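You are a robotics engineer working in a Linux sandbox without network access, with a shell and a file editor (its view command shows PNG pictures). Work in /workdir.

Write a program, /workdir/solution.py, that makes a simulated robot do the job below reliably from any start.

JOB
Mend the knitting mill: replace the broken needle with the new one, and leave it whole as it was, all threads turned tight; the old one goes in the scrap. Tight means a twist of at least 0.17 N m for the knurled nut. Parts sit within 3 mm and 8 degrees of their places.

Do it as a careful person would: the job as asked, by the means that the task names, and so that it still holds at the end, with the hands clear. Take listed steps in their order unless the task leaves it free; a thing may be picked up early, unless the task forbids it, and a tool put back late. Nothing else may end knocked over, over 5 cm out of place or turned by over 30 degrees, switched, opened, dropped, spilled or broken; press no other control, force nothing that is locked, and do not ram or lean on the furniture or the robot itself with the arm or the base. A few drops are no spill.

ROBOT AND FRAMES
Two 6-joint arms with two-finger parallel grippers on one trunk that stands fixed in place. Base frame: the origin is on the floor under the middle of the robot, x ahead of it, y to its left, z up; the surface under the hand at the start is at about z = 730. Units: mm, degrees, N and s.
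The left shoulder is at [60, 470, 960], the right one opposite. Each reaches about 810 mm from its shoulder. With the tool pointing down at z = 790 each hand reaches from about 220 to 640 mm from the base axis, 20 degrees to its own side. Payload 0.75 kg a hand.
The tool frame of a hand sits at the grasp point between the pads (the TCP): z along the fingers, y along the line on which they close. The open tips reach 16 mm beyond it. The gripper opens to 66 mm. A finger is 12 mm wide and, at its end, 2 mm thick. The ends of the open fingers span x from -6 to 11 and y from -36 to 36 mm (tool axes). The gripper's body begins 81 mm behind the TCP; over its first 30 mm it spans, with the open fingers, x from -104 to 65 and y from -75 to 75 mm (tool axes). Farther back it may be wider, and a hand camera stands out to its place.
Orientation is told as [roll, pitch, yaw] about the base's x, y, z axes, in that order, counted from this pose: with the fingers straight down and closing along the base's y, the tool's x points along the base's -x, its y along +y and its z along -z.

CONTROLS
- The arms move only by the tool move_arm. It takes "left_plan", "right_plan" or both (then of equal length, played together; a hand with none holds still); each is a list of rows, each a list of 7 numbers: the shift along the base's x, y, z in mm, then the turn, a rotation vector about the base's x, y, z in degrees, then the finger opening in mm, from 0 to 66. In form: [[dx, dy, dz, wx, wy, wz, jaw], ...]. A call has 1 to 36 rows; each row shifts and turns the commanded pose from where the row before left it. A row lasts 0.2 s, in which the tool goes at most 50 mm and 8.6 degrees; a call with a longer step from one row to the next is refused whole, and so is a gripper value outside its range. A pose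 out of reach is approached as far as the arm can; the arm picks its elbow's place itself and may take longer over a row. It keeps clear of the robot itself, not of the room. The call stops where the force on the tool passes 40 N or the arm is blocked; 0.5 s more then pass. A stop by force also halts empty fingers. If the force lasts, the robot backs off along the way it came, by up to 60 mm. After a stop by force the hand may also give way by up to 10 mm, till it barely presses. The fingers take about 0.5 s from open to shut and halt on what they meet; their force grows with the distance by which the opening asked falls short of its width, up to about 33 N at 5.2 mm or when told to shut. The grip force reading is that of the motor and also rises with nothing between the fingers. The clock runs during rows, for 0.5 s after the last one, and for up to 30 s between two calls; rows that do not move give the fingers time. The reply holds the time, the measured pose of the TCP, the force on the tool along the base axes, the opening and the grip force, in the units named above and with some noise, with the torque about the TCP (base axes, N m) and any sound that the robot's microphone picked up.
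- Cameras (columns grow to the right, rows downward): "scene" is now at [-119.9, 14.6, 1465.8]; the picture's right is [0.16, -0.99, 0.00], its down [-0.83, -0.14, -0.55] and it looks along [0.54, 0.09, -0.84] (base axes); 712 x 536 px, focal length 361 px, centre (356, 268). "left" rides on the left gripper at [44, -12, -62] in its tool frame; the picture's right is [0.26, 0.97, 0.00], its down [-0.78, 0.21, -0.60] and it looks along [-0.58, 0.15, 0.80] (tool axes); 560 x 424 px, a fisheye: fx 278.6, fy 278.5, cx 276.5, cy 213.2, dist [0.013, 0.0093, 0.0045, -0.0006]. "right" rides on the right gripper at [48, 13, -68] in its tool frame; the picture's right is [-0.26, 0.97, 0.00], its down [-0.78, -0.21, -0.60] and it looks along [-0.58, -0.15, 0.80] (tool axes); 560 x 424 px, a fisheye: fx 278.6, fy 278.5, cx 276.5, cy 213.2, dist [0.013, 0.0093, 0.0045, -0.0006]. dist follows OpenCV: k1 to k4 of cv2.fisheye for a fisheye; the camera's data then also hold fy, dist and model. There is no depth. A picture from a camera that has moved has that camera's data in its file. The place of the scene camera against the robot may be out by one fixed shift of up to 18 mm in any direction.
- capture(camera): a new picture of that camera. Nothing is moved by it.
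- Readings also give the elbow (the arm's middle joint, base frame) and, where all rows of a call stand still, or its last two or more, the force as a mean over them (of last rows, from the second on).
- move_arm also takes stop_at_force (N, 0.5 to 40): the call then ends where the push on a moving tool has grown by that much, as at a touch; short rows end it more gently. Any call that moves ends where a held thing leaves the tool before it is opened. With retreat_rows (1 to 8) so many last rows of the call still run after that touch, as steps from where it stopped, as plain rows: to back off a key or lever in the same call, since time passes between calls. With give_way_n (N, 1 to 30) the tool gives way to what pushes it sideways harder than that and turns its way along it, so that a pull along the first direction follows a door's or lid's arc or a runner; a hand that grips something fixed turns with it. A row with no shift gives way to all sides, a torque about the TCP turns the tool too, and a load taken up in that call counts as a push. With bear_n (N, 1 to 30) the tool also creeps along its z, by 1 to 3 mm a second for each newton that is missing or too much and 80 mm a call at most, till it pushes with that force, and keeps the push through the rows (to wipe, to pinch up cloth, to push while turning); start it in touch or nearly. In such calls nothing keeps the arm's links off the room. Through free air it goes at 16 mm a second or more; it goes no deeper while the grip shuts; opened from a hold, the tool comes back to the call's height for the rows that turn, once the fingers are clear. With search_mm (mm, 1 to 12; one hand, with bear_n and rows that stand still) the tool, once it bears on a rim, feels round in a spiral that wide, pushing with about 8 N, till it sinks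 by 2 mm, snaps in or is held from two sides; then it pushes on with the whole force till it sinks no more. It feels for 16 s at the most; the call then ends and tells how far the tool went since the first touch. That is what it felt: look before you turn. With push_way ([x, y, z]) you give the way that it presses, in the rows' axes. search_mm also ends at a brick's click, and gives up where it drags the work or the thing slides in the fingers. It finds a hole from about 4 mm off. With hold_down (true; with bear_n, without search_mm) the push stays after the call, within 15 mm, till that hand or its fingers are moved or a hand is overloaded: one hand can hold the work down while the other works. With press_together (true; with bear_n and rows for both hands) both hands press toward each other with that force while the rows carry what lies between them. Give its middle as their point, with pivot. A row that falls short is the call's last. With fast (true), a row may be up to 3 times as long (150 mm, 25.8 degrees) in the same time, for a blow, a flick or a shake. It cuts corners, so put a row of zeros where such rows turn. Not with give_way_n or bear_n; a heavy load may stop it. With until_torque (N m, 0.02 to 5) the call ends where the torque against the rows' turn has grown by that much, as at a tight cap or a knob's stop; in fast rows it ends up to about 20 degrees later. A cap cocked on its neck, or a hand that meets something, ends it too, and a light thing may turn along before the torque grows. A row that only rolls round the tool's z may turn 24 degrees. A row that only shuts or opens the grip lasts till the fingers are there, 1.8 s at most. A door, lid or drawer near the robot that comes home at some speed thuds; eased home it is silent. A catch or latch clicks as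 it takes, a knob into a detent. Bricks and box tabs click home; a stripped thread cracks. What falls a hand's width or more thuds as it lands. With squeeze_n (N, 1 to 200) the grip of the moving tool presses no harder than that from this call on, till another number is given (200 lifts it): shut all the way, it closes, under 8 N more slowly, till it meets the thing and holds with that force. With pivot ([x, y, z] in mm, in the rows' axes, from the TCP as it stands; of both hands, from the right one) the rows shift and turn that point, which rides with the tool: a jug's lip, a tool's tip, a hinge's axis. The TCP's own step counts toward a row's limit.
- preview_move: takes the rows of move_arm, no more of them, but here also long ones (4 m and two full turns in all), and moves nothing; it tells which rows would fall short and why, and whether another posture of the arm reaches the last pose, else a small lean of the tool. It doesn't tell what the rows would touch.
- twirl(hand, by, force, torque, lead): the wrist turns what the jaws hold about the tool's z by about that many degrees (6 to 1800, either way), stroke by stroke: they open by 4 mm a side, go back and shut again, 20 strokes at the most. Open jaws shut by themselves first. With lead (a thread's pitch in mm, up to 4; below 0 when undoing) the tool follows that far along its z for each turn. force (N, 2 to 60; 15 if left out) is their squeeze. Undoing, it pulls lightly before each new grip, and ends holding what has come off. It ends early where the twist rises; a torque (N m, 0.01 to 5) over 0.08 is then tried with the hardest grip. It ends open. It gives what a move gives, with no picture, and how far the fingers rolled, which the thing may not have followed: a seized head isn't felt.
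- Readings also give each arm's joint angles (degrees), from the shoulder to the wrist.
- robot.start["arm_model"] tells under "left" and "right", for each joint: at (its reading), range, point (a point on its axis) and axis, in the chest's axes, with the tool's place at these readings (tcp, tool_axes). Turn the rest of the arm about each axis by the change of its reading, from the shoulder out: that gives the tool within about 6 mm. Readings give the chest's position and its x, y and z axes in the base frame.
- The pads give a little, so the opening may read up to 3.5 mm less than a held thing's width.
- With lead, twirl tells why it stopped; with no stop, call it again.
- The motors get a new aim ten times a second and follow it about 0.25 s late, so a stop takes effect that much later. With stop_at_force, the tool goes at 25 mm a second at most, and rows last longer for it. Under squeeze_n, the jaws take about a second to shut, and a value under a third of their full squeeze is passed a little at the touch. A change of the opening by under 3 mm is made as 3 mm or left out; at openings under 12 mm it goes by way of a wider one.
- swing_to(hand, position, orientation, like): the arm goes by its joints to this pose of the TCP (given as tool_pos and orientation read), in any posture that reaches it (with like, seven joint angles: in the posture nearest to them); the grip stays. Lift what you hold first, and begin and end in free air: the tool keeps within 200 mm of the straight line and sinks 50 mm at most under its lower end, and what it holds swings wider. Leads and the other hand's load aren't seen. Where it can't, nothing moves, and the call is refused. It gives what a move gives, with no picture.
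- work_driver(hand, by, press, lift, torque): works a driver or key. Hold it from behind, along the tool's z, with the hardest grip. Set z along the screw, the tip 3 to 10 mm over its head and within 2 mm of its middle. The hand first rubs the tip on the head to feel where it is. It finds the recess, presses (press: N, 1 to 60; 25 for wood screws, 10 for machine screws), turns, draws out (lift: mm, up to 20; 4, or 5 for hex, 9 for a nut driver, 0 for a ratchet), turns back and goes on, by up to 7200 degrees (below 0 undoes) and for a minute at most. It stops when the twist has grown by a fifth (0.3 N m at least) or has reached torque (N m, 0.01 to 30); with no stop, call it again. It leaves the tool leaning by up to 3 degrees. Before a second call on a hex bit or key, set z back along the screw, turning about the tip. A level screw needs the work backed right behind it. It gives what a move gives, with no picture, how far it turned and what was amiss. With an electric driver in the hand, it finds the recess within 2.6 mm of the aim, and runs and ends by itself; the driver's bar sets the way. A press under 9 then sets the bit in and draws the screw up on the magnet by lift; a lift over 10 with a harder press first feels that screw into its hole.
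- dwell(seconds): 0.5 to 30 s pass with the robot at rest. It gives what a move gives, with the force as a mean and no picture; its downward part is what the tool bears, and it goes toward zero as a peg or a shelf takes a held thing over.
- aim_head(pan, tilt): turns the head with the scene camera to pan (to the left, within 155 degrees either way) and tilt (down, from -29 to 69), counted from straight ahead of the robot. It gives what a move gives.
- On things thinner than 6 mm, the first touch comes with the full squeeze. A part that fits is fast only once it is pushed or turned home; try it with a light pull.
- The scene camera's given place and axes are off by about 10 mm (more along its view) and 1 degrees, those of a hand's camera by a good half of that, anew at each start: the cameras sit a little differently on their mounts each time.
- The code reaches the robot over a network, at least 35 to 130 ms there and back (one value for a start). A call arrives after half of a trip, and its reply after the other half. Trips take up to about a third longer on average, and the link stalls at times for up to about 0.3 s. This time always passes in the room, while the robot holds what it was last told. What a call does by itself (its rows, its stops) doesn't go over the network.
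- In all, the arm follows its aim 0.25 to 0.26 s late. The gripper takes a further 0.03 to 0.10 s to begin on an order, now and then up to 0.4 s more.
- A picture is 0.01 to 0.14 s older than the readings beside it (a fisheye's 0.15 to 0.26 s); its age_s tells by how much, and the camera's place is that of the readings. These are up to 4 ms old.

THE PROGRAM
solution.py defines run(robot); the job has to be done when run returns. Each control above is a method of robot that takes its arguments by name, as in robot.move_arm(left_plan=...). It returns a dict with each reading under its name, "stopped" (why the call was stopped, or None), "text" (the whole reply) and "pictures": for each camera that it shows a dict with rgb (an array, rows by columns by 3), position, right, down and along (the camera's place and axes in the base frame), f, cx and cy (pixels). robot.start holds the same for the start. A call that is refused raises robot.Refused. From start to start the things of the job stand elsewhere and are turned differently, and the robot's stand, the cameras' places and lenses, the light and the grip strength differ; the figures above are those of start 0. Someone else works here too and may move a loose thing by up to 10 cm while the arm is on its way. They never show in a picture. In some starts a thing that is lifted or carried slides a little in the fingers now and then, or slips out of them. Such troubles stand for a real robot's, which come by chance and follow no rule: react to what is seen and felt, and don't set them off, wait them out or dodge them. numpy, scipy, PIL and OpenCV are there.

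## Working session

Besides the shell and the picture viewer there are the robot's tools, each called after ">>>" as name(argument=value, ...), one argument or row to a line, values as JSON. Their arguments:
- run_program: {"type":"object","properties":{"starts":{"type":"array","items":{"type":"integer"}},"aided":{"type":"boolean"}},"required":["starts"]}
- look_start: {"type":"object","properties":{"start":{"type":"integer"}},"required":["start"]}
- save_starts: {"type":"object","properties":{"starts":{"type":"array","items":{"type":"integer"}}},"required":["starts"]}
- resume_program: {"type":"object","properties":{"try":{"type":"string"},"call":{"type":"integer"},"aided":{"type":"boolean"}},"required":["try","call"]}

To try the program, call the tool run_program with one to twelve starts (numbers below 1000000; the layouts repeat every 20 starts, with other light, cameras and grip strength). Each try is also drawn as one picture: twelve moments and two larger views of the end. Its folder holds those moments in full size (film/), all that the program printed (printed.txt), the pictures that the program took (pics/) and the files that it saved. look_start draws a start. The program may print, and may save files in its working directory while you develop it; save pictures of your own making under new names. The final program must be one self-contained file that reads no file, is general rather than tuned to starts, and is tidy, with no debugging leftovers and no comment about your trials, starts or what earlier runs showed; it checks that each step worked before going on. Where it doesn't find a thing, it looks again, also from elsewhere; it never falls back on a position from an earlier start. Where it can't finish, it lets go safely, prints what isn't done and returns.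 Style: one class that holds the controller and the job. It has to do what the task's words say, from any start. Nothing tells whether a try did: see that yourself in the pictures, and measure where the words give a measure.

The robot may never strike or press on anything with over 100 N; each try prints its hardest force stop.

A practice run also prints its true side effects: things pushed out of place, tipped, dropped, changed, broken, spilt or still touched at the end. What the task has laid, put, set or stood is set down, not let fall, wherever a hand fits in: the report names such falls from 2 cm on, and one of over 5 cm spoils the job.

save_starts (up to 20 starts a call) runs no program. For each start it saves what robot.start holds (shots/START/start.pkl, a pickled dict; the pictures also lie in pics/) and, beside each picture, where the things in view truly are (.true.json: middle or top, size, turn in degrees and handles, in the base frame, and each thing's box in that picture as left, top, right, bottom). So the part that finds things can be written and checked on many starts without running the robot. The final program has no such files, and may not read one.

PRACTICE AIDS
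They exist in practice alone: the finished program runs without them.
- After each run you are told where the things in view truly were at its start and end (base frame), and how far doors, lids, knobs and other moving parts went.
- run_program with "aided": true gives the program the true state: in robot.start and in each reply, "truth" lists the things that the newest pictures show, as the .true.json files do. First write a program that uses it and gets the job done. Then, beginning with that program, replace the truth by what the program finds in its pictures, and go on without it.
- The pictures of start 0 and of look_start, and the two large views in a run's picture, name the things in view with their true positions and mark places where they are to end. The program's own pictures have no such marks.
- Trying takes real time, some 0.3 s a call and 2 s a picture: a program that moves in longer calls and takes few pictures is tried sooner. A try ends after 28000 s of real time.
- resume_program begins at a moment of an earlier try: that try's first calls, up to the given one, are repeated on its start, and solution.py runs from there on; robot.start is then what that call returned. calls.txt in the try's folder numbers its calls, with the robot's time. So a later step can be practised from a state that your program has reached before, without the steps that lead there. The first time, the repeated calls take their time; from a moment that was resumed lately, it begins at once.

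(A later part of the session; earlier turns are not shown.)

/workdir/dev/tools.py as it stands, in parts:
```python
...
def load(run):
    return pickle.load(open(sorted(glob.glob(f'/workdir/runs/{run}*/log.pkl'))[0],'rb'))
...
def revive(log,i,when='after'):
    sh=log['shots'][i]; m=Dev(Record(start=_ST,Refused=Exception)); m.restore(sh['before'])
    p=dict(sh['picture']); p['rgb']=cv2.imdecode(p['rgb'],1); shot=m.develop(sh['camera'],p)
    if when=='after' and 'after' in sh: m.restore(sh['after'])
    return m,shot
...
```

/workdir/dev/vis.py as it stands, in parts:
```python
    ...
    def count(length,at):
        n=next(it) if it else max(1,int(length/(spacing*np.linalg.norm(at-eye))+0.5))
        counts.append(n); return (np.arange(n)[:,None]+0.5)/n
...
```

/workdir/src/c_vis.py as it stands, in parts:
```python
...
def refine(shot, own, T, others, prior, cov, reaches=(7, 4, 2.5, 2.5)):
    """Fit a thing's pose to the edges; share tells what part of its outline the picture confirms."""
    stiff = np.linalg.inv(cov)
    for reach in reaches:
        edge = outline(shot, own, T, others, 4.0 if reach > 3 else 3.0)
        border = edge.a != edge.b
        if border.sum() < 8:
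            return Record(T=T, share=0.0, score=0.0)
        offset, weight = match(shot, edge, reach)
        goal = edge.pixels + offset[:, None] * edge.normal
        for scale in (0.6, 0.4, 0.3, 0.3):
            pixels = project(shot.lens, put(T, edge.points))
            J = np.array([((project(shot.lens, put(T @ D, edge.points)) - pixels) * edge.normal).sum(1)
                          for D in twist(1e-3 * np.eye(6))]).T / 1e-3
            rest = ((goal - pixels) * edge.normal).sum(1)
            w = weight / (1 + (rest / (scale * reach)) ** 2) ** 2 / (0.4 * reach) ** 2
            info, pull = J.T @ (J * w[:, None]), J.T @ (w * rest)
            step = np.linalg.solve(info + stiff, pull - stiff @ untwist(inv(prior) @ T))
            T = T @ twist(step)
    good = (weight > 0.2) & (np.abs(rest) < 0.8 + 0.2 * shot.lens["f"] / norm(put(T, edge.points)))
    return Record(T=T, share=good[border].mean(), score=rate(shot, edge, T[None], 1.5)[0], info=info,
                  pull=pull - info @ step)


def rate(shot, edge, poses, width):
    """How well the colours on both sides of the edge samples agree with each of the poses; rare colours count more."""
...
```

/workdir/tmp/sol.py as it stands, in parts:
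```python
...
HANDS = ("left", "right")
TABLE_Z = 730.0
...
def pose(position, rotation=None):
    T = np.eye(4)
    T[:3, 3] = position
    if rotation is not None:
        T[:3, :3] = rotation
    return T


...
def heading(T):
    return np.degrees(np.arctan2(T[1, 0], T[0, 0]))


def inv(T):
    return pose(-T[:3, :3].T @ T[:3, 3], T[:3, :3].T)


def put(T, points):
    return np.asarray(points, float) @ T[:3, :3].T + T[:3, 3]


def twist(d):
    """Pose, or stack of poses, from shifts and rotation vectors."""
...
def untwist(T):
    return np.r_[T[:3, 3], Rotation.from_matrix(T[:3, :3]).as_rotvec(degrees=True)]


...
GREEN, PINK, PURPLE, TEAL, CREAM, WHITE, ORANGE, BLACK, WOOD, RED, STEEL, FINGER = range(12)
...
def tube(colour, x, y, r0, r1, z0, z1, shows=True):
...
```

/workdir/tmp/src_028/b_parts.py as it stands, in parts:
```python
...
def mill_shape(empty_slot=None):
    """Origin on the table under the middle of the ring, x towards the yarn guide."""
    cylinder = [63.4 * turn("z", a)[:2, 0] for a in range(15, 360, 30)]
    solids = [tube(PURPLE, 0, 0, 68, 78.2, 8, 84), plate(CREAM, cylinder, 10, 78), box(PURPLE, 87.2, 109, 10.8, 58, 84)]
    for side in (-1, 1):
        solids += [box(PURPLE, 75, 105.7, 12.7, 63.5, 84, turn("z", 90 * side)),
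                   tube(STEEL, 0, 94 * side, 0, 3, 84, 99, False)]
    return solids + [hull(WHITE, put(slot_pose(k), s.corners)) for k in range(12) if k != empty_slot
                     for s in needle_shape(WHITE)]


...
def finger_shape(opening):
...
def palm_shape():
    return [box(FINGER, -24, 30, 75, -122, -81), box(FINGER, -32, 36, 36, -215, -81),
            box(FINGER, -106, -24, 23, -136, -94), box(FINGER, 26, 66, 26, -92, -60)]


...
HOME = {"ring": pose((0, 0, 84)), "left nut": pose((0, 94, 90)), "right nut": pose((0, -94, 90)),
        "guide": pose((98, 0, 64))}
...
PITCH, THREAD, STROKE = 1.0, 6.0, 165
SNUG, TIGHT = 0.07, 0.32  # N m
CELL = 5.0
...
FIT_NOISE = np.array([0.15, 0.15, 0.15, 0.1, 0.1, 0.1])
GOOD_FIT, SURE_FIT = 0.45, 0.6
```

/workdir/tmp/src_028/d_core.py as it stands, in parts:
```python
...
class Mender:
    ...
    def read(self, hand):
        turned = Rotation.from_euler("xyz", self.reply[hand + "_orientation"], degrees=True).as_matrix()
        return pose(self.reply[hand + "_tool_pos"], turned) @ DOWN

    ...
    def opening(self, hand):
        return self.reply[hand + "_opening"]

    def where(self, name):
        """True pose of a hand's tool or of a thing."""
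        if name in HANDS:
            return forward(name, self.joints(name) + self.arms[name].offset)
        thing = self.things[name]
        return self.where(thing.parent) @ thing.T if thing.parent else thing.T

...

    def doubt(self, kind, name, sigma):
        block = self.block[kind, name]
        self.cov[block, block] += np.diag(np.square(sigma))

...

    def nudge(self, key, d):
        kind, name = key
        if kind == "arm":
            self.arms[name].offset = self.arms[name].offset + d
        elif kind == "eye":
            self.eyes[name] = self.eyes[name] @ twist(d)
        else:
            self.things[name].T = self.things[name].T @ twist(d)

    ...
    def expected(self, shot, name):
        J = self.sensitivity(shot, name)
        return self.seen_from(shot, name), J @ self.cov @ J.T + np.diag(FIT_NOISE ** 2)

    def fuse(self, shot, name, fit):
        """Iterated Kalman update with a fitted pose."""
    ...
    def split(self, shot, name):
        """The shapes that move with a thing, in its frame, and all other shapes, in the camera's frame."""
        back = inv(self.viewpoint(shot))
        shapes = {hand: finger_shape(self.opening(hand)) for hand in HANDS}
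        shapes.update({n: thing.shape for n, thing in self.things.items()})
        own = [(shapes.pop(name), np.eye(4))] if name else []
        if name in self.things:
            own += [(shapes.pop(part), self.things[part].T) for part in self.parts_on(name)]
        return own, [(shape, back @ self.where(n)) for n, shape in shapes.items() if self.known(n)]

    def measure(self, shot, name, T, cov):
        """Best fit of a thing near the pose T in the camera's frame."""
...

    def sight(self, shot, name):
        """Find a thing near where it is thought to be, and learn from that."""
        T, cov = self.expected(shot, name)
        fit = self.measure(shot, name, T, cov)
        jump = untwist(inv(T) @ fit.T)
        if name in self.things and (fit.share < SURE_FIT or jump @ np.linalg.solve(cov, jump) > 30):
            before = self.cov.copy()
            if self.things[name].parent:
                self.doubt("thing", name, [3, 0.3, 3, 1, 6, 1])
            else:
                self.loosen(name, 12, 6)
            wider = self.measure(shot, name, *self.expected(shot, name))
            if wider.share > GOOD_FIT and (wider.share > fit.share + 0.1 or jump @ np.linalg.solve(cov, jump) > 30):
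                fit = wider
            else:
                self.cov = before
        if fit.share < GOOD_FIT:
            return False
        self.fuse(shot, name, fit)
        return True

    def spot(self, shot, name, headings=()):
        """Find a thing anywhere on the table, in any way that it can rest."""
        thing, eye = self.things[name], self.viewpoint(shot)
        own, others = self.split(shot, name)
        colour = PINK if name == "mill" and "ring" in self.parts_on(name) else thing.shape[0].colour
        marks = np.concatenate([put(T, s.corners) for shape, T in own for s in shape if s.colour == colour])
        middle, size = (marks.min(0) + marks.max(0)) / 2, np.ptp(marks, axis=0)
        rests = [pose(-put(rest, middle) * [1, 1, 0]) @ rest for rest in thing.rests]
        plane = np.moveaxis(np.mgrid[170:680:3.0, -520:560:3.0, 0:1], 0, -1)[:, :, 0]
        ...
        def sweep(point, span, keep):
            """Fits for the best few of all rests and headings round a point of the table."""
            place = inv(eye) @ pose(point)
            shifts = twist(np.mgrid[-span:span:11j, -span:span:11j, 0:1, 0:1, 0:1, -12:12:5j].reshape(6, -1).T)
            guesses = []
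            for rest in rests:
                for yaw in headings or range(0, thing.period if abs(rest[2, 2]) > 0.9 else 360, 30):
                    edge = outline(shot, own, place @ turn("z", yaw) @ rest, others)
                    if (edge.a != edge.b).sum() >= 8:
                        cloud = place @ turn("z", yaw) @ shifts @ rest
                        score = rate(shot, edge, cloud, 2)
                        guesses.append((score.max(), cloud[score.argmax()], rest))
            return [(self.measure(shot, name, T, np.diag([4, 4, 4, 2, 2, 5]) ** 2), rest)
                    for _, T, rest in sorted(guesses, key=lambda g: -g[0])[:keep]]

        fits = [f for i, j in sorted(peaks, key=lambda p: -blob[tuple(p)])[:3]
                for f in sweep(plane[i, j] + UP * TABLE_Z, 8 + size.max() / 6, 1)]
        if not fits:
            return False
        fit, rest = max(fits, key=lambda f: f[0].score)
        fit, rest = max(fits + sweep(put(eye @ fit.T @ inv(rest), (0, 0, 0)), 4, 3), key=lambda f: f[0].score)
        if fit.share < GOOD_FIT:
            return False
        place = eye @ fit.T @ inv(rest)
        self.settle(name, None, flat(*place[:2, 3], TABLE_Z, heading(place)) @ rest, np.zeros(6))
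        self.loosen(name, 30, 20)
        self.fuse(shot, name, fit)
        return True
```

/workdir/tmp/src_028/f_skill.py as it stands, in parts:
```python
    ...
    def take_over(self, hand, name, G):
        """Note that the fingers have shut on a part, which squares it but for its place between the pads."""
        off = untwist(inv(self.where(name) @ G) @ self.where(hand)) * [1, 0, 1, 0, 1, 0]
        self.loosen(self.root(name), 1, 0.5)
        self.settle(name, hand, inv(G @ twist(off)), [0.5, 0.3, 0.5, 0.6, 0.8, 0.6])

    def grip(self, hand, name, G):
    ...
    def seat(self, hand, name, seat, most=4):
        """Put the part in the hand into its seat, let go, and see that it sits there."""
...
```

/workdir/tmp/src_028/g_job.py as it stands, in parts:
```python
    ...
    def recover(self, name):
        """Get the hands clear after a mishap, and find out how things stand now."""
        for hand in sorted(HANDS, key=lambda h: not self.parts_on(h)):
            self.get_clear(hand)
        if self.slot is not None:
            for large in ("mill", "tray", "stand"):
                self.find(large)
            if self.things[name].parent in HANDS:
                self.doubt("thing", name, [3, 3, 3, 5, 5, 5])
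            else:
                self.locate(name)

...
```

```bash
cd /workdir && for s in 2 5; do echo == $s; awk '/mark fit_ring/{f=1} f' runs/028_start$s/notes.txt | cut -c1-200 | head -62; done; echo; grep roll runs/027_start0/notes.txt | cut -c1-150 | tail -22
```

```text
== 2
307  874 == mark fit_ring ring t 570.3
307  874 grip left left nut [   0.    0.   24.   -0.   -0. -120.] [-57.  37.  98.  -0.  45.  36.]
310  881 pic 60 left left nut True 0.79 0.55 [ 0.2  0.8 -0.6  0.1  0.  -0.1]
315  887   draw -0.0 [-2.2  3.6  0.4  1.1  0.5  0.1] [1.7, -2.7, -8.9] 21.7
316  888   draw -2.0 [-0.2  1.8  6.1 -0.  -0.2 -0.1] [7.7, -14.0, -7.9] 21.7
317  890   draw -0.0 [-1.   4.6 13.1  0.6  0.5  0.1] [-1.0, 0.1, -9.1] 21.7
320  897 pic 61 left mill True 0.63 0.44 [-0.7 -0.1 -0.5 -0.  -0.1 -0.3]
320  897 pic 61 left left nut True 0.92 0.87 [-0.   0.2 -0.4 -0.1  0.1  0. ]
322  900 pic 62 left mill True 0.63 0.47 [ 0.1 -0.1 -0.1  0.  -0.1 -0.1]
322  900 pic 62 left left nut True 0.82 0.84 [-0.  -0.  -0.1 -0.   0.   0. ]
324  902 sink left nut (6.5, 2, 9) [-0.6  0.2 14.1 -0.  -0.1  0.2]
325  904   sink 0.0 [0.2 0.2 7.7 0.1 0.3 0.2] [1.3, -2.3, 4.5]
326  907   sink 0.0 [-0.   0.1  6.3 -0.1  0.2  0.1] [-2.6, 9.6, 4.9]
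327  915   roll 165 q 164.4 torque 0.06 [0.57, 0.08, 0.03] 21.4 32.6 at [ -0.4  93.6 119.5]
330  920 pic 63 left mill True 0.52 0.43 [-0.2 -0.4 -0.2 -0.  -0.   0.3]
333  934   roll 165 q 164.2 torque 0.1 [-0.04, 0.06, 0.06] 22.0 8.6 at [ -1.5  92.8 119.7]
336  940 pic 64 left mill True 0.54 0.51 [ 0.1  0.4  0.1 -0.  -0.   0.5]
340  957   roll 165 q 164.1 torque 0.1 [0.26, 0.05, 0.11] 22.3 7.3 at [  1.5  96.8 114.5]
343  963 pic 65 left mill True 0.54 0.44 [-0.1  1.3 -0.  -0.  -0.  -0.8]
347  980   roll 165 q 164.8 torque 0.02 [0.51, 0.02, 0.0] 22.3 8.2 at [ -0.5  94.1 115.7]
350  987 pic 66 left mill True 0.54 0.46 [-0.3  0.1  0.1 -0.  -0.  -0. ]
355 1006   roll 165 q 164.4 torque 0.06 [0.28, -0.13, -0.01] 22.6 5.5 at [ -0.3  93.8 112.7]
358 1012 pic 67 left mill True 0.56 0.45 [ 0.2 -0.1 -0.2  0.  -0.   0.2]
361 1030   roll 165 q 164.6 torque 0.04 [0.35, -0.06, -0.01] 22.3 7.7 at [  2.6  95.5 115.7]
364 1038 pic 68 left mill True 0.54 0.51 [ 0.4  1.1  0.  -0.  -0.  -0.9]
367 1054   roll 165 q 164.3 torque 0.1 [-0.06, 0.03, 0.11] 22.3 4.8 at [  0.5  95.7 114.3]
370 1060 pic 69 left mill True 0.58 0.54 [ 0.2  2.3  0.3 -0.   0.  -0.5]
375 1069   roll 2.1 q 1.2 torque 0.13 [-0.22, -0.31, 0.2] 21.7 33.8 at [ -2.1  91.  115.8]
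376 1073   roll 3.5 q 2.2 torque 0.2 [-0.23, -0.46, 0.22] 21.7 33.1 at [ -2.2  91.1 115.8]
377 1076   roll 4.5 q 3.1 torque 0.23 [-0.23, -0.4, 0.22] 21.7 33.3 at [ -2.2  91.1 115.8]
378 1080   roll 5.4 q 3.9 torque 0.22 [-0.15, -0.46, 0.26] 21.7 33.3 at [ -2.2  91.1 115.8]
379 1083   roll 6.3 q 4.8 torque 0.22 [-0.24, -0.38, 0.29] 21.7 33.0 at [ -2.2  91.1 115.8]
380 1087   roll 7.1 q 6.0 torque 0.17 [-0.25, 0.0, 0.23] 21.7 33.2 at [ -0.9  90.2 116.4]
381 1090   roll 8.3 q 6.7 torque 0.25 [-0.27, 0.24, 0.33] 21.7 32.8 at [ -0.5  89.9 116.4]
382 1094   roll 9.0 q 7.4 torque 0.26 [-0.22, 0.28, 0.31] 21.7 33.0 at [ -0.3  89.9 116.4]
383 1098   roll 9.7 q 8.0 torque 0.26 [-0.25, 0.24, 0.34] 21.7 33.4 at [ -0.   89.7 116.4]
384 1102   roll 10.3 q 9.0 torque 0.21 [-0.26, 0.11, 0.28] 21.7 32.6 at [  0.6  89.6 116.7]
385 1105   roll 11.3 q 9.5 torque 0.28 [-0.26, 0.21, 0.31] 21.7 33.0 at [  1.   89.3 116.7]
386 1109   roll 11.8 q 10.3 torque 0.23 [0.45, 0.21, 0.25] 21.7 32.5 at [  0.5  89.4 116.7]
390 1119 pic 70 left mill True 0.68 0.61 [ 0.9 -0.6  0.1 -0.  -0.  -1.4]
390 1119 pic 70 left left nut True 0.79 0.89 [-0.1 -0.1  0.6  0.  -0.   0. ]
390 1119 == mark do_up_nut left nut t 726.2
390 1119 grip right right nut [ 0.  0. 24.  0. -0. 30.] [ 36.  35. 102.  -0.  43.   9.]
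393 1128 pic 71 right right nut True 0.78 0.64 [ 0.7 -0.3  0.4  0.  -0.1 -0.2]
398 1134   draw -0.0 [ 0.1 -0.5  3.6 -0.   0.1 -0.1] [9.3, 8.3, -9.0] 21.7
399 1135   draw -0.0 [-1.1 -2.4 13.8 -0.2  0.5  0.1] [4.8, 4.5, -9.0] 21.7
402 1141 pic 72 right mill True 0.58 0.47 [-0.4  0.5  0.8  0.  -0.1  0.1]
402 1141 pic 72 right right nut True 0.76 0.79 [ 0.2 -0.   0.2  0.   0.1  0. ]
404 1144 pic 73 right mill True 0.5 0.46 [ 0.1 -0.   0.  -0.   0.  -0. ]
404 1144 pic 73 right right nut True 0.78 0.89 [-0.  -0.   0.1 -0.   0.  -0. ]
407 1149 sink right nut (6.5, 2, 9) [ 0.6 -0.1 13.2 -0.1 -0.1  0. ]
408 1151   sink 0.0 [-0.3 -0.5  5.8 -0.   0.   0.4] [-1.5, -3.3, 4.3]
409 1158   roll 165 q 164.5 torque 0.04 [0.19, -0.27, 0.03] 21.7 32.8 at [ -1.7 -94.4 117.5]
412 1164 pic 74 right mill False 0.4 0.31 [ 0. -0. -0. -0. -0.  0.]
412 1164 TROUBLE Trouble("the mill isn't where it was") ['do_up_nut', 'regrip', 'look']
412 1164 == mark trouble t 765.1
417 1174 pic 75 scene mill True 0.72 0.74 [-0.7 -0.4 -0.1  0.  -0.  -0.9]
417 1174 pic 75 scene tray True 0.71 0.87 [-0.1 -0.1 -0.  -0.   0.  -0. ]
417 1174 pic 75 scene stand True 0.79 1.01 [-0.  -0.1 -0.   0.  -0.   0. ]
419 1178 pic 76 right mill True 0.73 0.64 [-0.4  0.8 -0.2  0.  -0.  -0.2]
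419 1178 pic 76 right right nut True 0.71 1.05 [ 0.  -0.  -1.2  0.1 -0.1 -0.1]
419 1178 == mark recovered t 784.2
== 5
287  817 == mark fit_ring ring t 531.0
287  817 grip left left nut [  0.   0.  24.  -0.  -0. -60.] [-52.  31. 110.  -0.  39.   8.]
290  824 pic 52 left left nut True 0.71 0.64 [-0.1 -0.9  0.3 -0.1 -0.   2.5]
294  828   draw -0.0 [-1.8  0.9  3.9  0.3  0.4 -0. ] [5.3, -6.2, -8.1] 21.7
295  829   draw -0.0 [-1.8  1.  14.4  0.1  0.2  0. ] [6.5, -7.6, -8.9] 21.7
298  836 pic 53 left mill True 0.59 0.49 [-0.5 -3.1  0.9 -0.  -0.1  0.9]
298  836 pic 53 left left nut True 0.76 0.8 [-0.1 -0.1  0.   0.1 -0.1  0. ]
300  840 pic 54 left mill True 0.53 0.49 [ 0.2  0.2 -0.2  0.  -0.  -0. ]
300  840 pic 54 left left nut True 0.75 0.62 [-0.  -0.  -0.   0.  -0.1  0. ]
300  840 sink left nut (6.5, 2, 9) [ 0.2  0.2 14.4 -0.2  0.1 -0.2]
301  842   sink 0.0 [ 0.1  0.3  7.6 -0.2  0.1 -0.1] [3.0, -2.4, 6.0]
302  845   sink 0.0 [-0.1  0.8  4.3 -0.1  0.1 -0.1] [3.0, -1.9, 6.9]
303  850   roll 165 q 164.9 torque -0.01 [0.38, 0.09, 0.04] 21.7 32.6 at [  0.1  95.5 117.1]
306  855 pic 55 left mill True 0.61 0.3 [-0.7  0.5 -0.3 -0.1 -0.1  0.2]
309  870   roll 165 q 164.4 torque 0.06 [0.28, 0.09, 0.06] 22.4 6.7 at [ -0.5  94.2 120.1]
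312  878 pic 56 left mill True 0.6 0.34 [-0.9  0.4 -0.1 -0.1 -0.   0.6]
315  894   roll 165 q 164.7 torque 0.02 [-0.1, -0.03, 0.09] 22.4 6.1 at [ -1.   94.9 118.8]
318  901 pic 57 left mill True 0.64 0.33 [-0.7  0.3 -0.2 -0.  -0.   0.7]
321  915   roll 165 q 164.9 torque -0.01 [-0.06, 0.02, 0.09] 22.4 5.1 at [ -0.3  94.5 117.8]
324  922 pic 58 left mill True 0.62 0.3 [-0.5  0.5 -0.2 -0.   0.   0.8]
327  936   roll 165 q 164.8 torque 0.01 [-0.15, -0.14, 0.02] 22.2 5.4 at [ -0.7  94.8 117. ]
330  942 pic 59 left mill True 0.64 0.32 [-0.7  0.4 -0.1 -0.   0.   0.8]
333  956   roll 165 q 164.6 torque 0.03 [0.42, 0.11, -0.01] 22.0 5.0 at [ -0.5  94.5 115.3]
336  962 pic 60 left mill True 0.63 0.33 [-0.8  0.4 -0.1 -0.   0.   0.5]
339  979   roll 165 q 164.7 torque 0.02 [0.27, 0.05, 0.03] 22.0 5.9 at [ -0.6  94.5 114.8]
342  986 pic 61 left mill True 0.62 0.29 [-0.8  0.5 -0.1 -0.   0.   0.8]
345 1008   roll 165 q 164.6 torque 0.04 [0.04, 0.0, 0.2] 22.4 6.8 at [  0.8  97.2 114.2]
348 1015 pic 62 left mill True 0.64 0.3 [ 1.2  0.6 -0.  -0.   0.  -0.9]
351 1031   ! move_arm ['t: 670.0', 'stopped in row 10 (left hand): the held thing left the tool; the commanded pose is now the measured one']
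351 1031   roll 165 q 50.9 torque -0.03 [-0.41, -0.02, -0.07] 0.0 2.4 at [  9.7 102.1 113.6]
354 1045 pic 63 left mill True 0.56 0.33 [  3.9   6.1   0.4  -0.1  -0.  -21.5]
354 1045 TROUBLE Trouble('the mill has moved') ['do_up_nut', 'regrip']
354 1045 == mark trouble t 674.8
359 1058 pic 64 scene mill True 0.75 0.76 [-3.3  3.8  0.1 -0.   0.  -5. ]
359 1058 pic 64 scene tray True 0.64 0.86 [ 0.5 -1.3  0.8 -0.1 -0.1  0. ]
359 1058 pic 64 scene stand True 0.66 1.02 [ 0.1  0.4 -0.1  0.  -0.   0. ]
361 1062 pic 65 left mill True 0.69 0.65 [-0.4 -1.  -0.1 -0.1  0.  -0.1]
361 1062 pic 65 left left nut True 0.93 0.96 [ 0.1  0.6  1.6 -0.7  0.1 -0.1]
361 1062 == mark recovered t 692.2
363 1064 pic 66 left mill True 0.62 0.54 [ 0.4 -0.1  0.6 -0.  -0.1 -0. ]
367 1069 pic 67 left mill False 0.44 0.31 [-0. -0. -0.  0.  0. -0.]
367 1069 TROUBLE Trouble("the mill isn't where it was") ['do_up_nut', 'regrip', 'look']
367 1069 == mark trouble t 701.9
371 1076 pic 68 scene mill True 0.74 0.77 [ 0. -0.  0. -0.  0.  0.]
371 1076 pic 68 scene tray True 0.66 0.79 [ 0.1 -0.3  0.1 -0.  -0.  -0. ]
371 1076 pic 68 scene stand True 0.63 1.03 [ 0.   0.1 -0.1  0.  -0.   0. ]
373 1080 pic 69 left mill True 0.72 0.62 [-0.   0.  -0.4 -0.   0.   0. ]
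373 1080 pic 69 left left nut True 0.82 1.01 [ 0.   0.2  0.5 -0.   0.1 -0. ]
373 1080 == mark recovered t 717.7
375 1083 pic 70 left mill True 0.6 0.53 [ 0.2 -0.2  0.5 -0.  -0.1 -0. ]
379 1088 pic 71 left mill False 0.44 0.3 [0. 0. 0. 0. 0. 0.]
379 1088 TROUBLE Trouble("the mill isn't where it was") ['do_up_nut', 'regrip', 'look']
379 1088 == mark trouble t 727.2
383 1095 pic 72 scene mill True 0.74 0.76 [ 0. -0. -0. -0. -0. -0.]
383 1095 pic 72 scene tray True 0.65 0.8 [ 0.  -0.2  0.1 -0.  -0.  -0. ]
383 1095 pic 72 scene stand True 0.63 1.03 [ 0.   0.1 -0.1  0.  -0.   0. ]
385 1099 pic 73 left mill True 0.7 0.64 [-0.4 -0.3 -0.7 -0.   0.1 -0. ]
385 1099 pic 73 left left nut True 0.89 1.0 [-0.  -0.  -0.   0.1 -0.  -0. ]
385 1099 == mark recovered t 743.2
387 1103 pic 74 left mill True 0.6 0.54 [ 0.3  0.1  0.6 -0.  -0.1 -0. ]
391 1108 pic 75 left mill False 0.41 0.3 [ 0. -0.  0. -0. -0. -0.]
391 1108 TROUBLE Trouble("the mill isn't where it was") ['do_up_nut', 'regrip', 'look']
```

```bash
cd /workdir && python - <<'E'
def sub(f,*pairs):
    s=open('src/'+f).read()
    for a,b in zip(pairs[::2],pairs[1::2]):
        assert s.count(a)==1,(f,a,s.count(a)); s=s.replace(a,b)
    open('src/'+f,'w').write(s)
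def between(f,a,b,new):
    s=open('src/'+f).read(); i=s.index(a); j=s.index(b,i+1) if b else len(s); open('src/'+f,'w').write(s[:i]+new+s[j:])
open('dev/ed.py','w').write('''def sub(f,*pairs):
    s=open('/workdir/src/'+f).read()
    for a,b in zip(pairs[::2],pairs[1::2]):
        assert s.count(a)==1,(f,a,s.count(a)); s=s.replace(a,b)
    open('/workdir/src/'+f,'w').write(s)
def between(f,a,b,new):
    s=open('/workdir/src/'+f).read(); i=s.index(a); j=s.index(b,i+1) if b else len(s); open('/workdir/src/'+f,'w').write(s[:i]+new+s[j:])
''')
sub('b_parts.py','tube(PURPLE, 0, 0, 68, 78.2, 8, 84)','tube(PURPLE, 0, 0, 68, 78.4, 0, 84)',
 'SNUG, TIGHT = 0.07, 0.32  # N m','TIGHT = 0.32  # N m at the wrist, which leaves room for the friction there',
 'GOOD_FIT, SURE_FIT = 0.45, 0.6','FAIR_FIT, GOOD_FIT, SURE_FIT = 0.38, 0.5, 0.65')
between('d_core.py','    def doubt(','    def nudge(','''    def doubt(self, kind, name, sigma, frame=np.eye(4)):
        """Allow for unknown shifts and turns of this size, along and about the axes of a frame."""
        J = np.array([untwist(frame @ D @ inv(frame)) for D in twist(0.01 * np.diag(sigma))]).T / 0.01
        self.cov[self.block[kind, name], self.block[kind, name]] += J @ J.T

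    def settle(self, name, parent, T, sigma=np.zeros(6)):
        """Note where a thing is now: on the table (no parent), in a hand or on another thing."""
        thing, block = self.things[name], self.block["thing", name]
        thing.parent, thing.T = parent, T
        self.cov[block], self.cov[:, block] = 0, 0
        self.doubt("thing", name, sigma)

    def loosen(self, name, shift, angle):
        """Allow for a thing having slid on the table, between the pads or in its seat."""
        thing = self.things[name]
        if thing.parent is None:
            self.doubt("thing", name, [shift, shift, 0, 0, 0, angle], pose((0, 0, 0), thing.T[:3, :3].T))
        elif thing.parent in HANDS:
            self.doubt("thing", name, np.outer([shift, angle], [0.25, 0.25, 0.25]).ravel() * [1, 0.3, 1, 1, 4, 1], inv(thing.T))
        else:
            self.doubt("thing", name, np.repeat([shift / 4, angle / 2], 3))

''')
sub('d_core.py','''        shapes = {hand: finger_shape(self.opening(hand)) for hand in HANDS}
''','''        shapes = {hand: finger_shape(self.opening(hand)) + palm_shape() * (hand != shot.camera) for hand in HANDS}
''')
between('d_core.py','    def sight(','    def spot(','''    def sight(self, shot, name):
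        """Find a thing near where it is thought to be, and learn from that; gives the fit or None."""
        T, cov = self.expected(shot, name)
        fit = self.measure(shot, name, T, cov)
        jump = untwist(inv(T) @ fit.T)
        far = jump @ np.linalg.solve(cov, jump) > 30
        if name in self.things and (fit.share < SURE_FIT or far):
            before = self.cov.copy()
            self.loosen(name, 12, 7)
            wider = self.measure(shot, name, *self.expected(shot, name))
            if wider.share > GOOD_FIT and (wider.share > fit.share + 0.1 or far):
                fit = wider
            else:
                self.cov = before
        if fit.share < FAIR_FIT:
            return None
        self.fuse(shot, name, fit)
        return fit

''')
sub('d_core.py','''                        guesses.append((score.max(), cloud[score.argmax()], rest))
            return [(self.measure(shot, name, T, np.diag([4, 4, 4, 2, 2, 5]) ** 2), rest)
                    for _, T, rest in sorted(guesses, key=lambda g: -g[0])[:keep]]
''','''                        guesses.append((score.max(), cloud[score.argmax()], rest))
            for _, T, rest in sorted(guesses, key=lambda g: -g[0])[:keep]:
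                self.settle(name, None, eye @ T)
                self.loosen(name, 4, 5)
                yield self.measure(shot, name, *self.expected(shot, name)), rest
''','''        if not fits:
            return False
        fit, rest = max(fits, key=lambda f: f[0].score)
        fit, rest = max(fits + sweep(put(eye @ fit.T @ inv(rest), (0, 0, 0)), 4, 3), key=lambda f: f[0].score)
        if fit.share < GOOD_FIT:
            return False
''','''        if fits:
            fit, rest = max(fits, key=lambda f: f[0].score)
            fits += sweep(np.r_[(eye @ fit.T @ inv(rest))[:2, 3], TABLE_Z], 8, 4)
            fit, rest = max(fits, key=lambda f: f[0].score)
        if not fits or fit.share < GOOD_FIT:
            thing.T = None
            return False
''','''heading(place)) @ rest, np.zeros(6))''','''heading(place)) @ rest)''')
sub('c_vis.py','''    return Record(T=T, share=good[border].mean(), score=rate(shot, edge, T[None], 1.5)[0], info=info,
                  pull=pull - info @ step)''','''    return Record(T=T, share=good[border].mean(), score=rate(shot, edge, T[None], 1.5)[0], info=info,
                  pull=pull - info @ step, points=edge.points[border], good=good[border])''')
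import re,glob
for f in glob.glob('src/*.py'):
    s=open(f).read(); s=re.sub(r'(self\.settle\(.*), np\.zeros\(6\)\)',r'\1)',s); open(f,'w').write(s)
sub('g_job.py','''            if self.things[name].parent in HANDS:
                self.doubt("thing", name, [3, 3, 3, 5, 5, 5])
''','''            if self.things[name].parent in HANDS:
                self.loosen(name, 8, 5)
''')
sub('f_skill.py','''        self.settle(name, hand, inv(G @ twist(off)), [0.5, 0.3, 0.5, 0.6, 0.8, 0.6])
''','''        self.settle(name, hand, inv(G @ twist(off)))
        self.doubt("thing", name, [0.5, 0.3, 0.5, 0.7, 1, 0.7], G)
''')
E
sed -i 's/note(.pic., shot.index, shot.camera, name, r, /note("pic", shot.index, shot.camera, name, bool(r), /' dev/wrap.py
cat > dev/t35.py <<'E'
from tools import *
import tools
for run,i,name in [('028_start1',50,'left nut'),('028_start1',51,'left nut'),('028_start1',48,'left nut'),('028_start1',22,'left nut'),('028_start1',32,'right nut'),('028_start5',24,'left nut'),('028_start2',35,'right nut'),('028_start1',2,'mill'),('028_start5',2,'mill'),('028_start8',2,'mill'),('028_start8',2,'tray'),('028_start8',2,'stand')]:
    log=load(run); m,shot=revive(log,i,'before'); t=time.time()
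    if name=='mill':
        for part, T in HOME.items(): m.settle(part,'mill',T)
    r=m.spot(shot,name); print(run,i,name,r,untwist(m.where(name)).round(0) if r else '',round(time.time()-t,1),[(round(f[2],2)) for f in m.shots[-1]['fits']])
log=load('028_start2'); m,shot=revive(log,35,'before'); m.sight(shot,'ring'); print(tools._LOG[-1])
E
python dev/t35.py
```

```text
028_start1 50 left nut True [304. 218. 730.   0.   0.   5.] 1.0 [np.float64(0.86), np.float64(0.2), np.float64(0.03), np.float64(0.86), np.float64(0.77), np.float64(0.52), np.float64(0.57)]
028_start1 51 left nut True [304. 218. 730.   0.  -0.  14.] 1.1 [np.float64(0.75), np.float64(0.11), np.float64(0.22), np.float64(0.87), np.float64(0.76), np.float64(0.34), np.float64(0.29)]
028_start1 48 left nut True [303. 217. 730.   0.   0.   6.] 1.2 [np.float64(0.71), np.float64(0.22), np.float64(0.12), np.float64(0.75), np.float64(0.58), np.float64(0.39), np.float64(0.44)]
028_start1 22 left nut True [304. 217. 730.   0.   0.  -8.] 1.2 [np.float64(0.79), np.float64(0.6), np.float64(0.02), np.float64(0.96), np.float64(0.66), np.float64(0.38), np.float64(0.42)]
028_start1 32 right nut True [ 381. -120.  730.   -0.   -0.   10.] 1.2 [np.float64(0.73), np.float64(0.29), np.float64(0.32), np.float64(0.7), np.float64(0.91), np.float64(0.6), np.float64(0.46)]
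028_start5 24 left nut True [301. 157. 730.  -0.  -0.   3.] 1.0 [np.float64(0.78), np.float64(0.23), np.float64(0.17), np.float64(0.74), np.float64(0.78), np.float64(0.52), np.float64(0.53)]
028_start2 35 right nut True [ 403. -219.  730.   -0.   -0.    3.] 0.9 [np.float64(0.98), np.float64(0.09), np.float64(0.26), np.float64(0.93), np.float64(0.93), np.float64(0.8), np.float64(0.43)]
028_start1 2 mill True [347.  42. 730.   0.  -0. -18.] 1.9 [np.float64(0.78), np.float64(0.8), np.float64(0.7), np.float64(0.59), np.float64(0.79)]
028_start5 2 mill True [308. -45. 730.  -0.   0.  -8.] 2.5 [np.float64(0.81), np.float64(0.11), np.float64(0.59), np.float64(0.8), np.float64(0.6), np.float64(0.59)]
028_start8 2 mill True [343.  14. 730.   0.   0.  28.] 2.1 [np.float64(0.86), np.float64(0.14), np.float64(0.83), np.float64(0.76), np.float64(0.87), np.float64(0.62)]
028_start8 2 tray True [478. 284. 730.  -0.  -0.  59.] 0.4 [np.float64(0.97), np.float64(1.0), np.float64(0.9), np.float64(0.8), np.float64(0.25)]
028_start8 2 stand True [ 490. -191.  730.   -0.   -0.   92.] 0.6 [np.float64(0.89), np.float64(0.29), np.float64(0.22), np.float64(0.89), np.float64(0.57), np.float64(0.74), np.float64(0.58)]
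  0   17 pic 0 right ring True 0.79 0.63 [ 1.3 -2.1 -0.3 -5.2 -3.8 -0.2]
```

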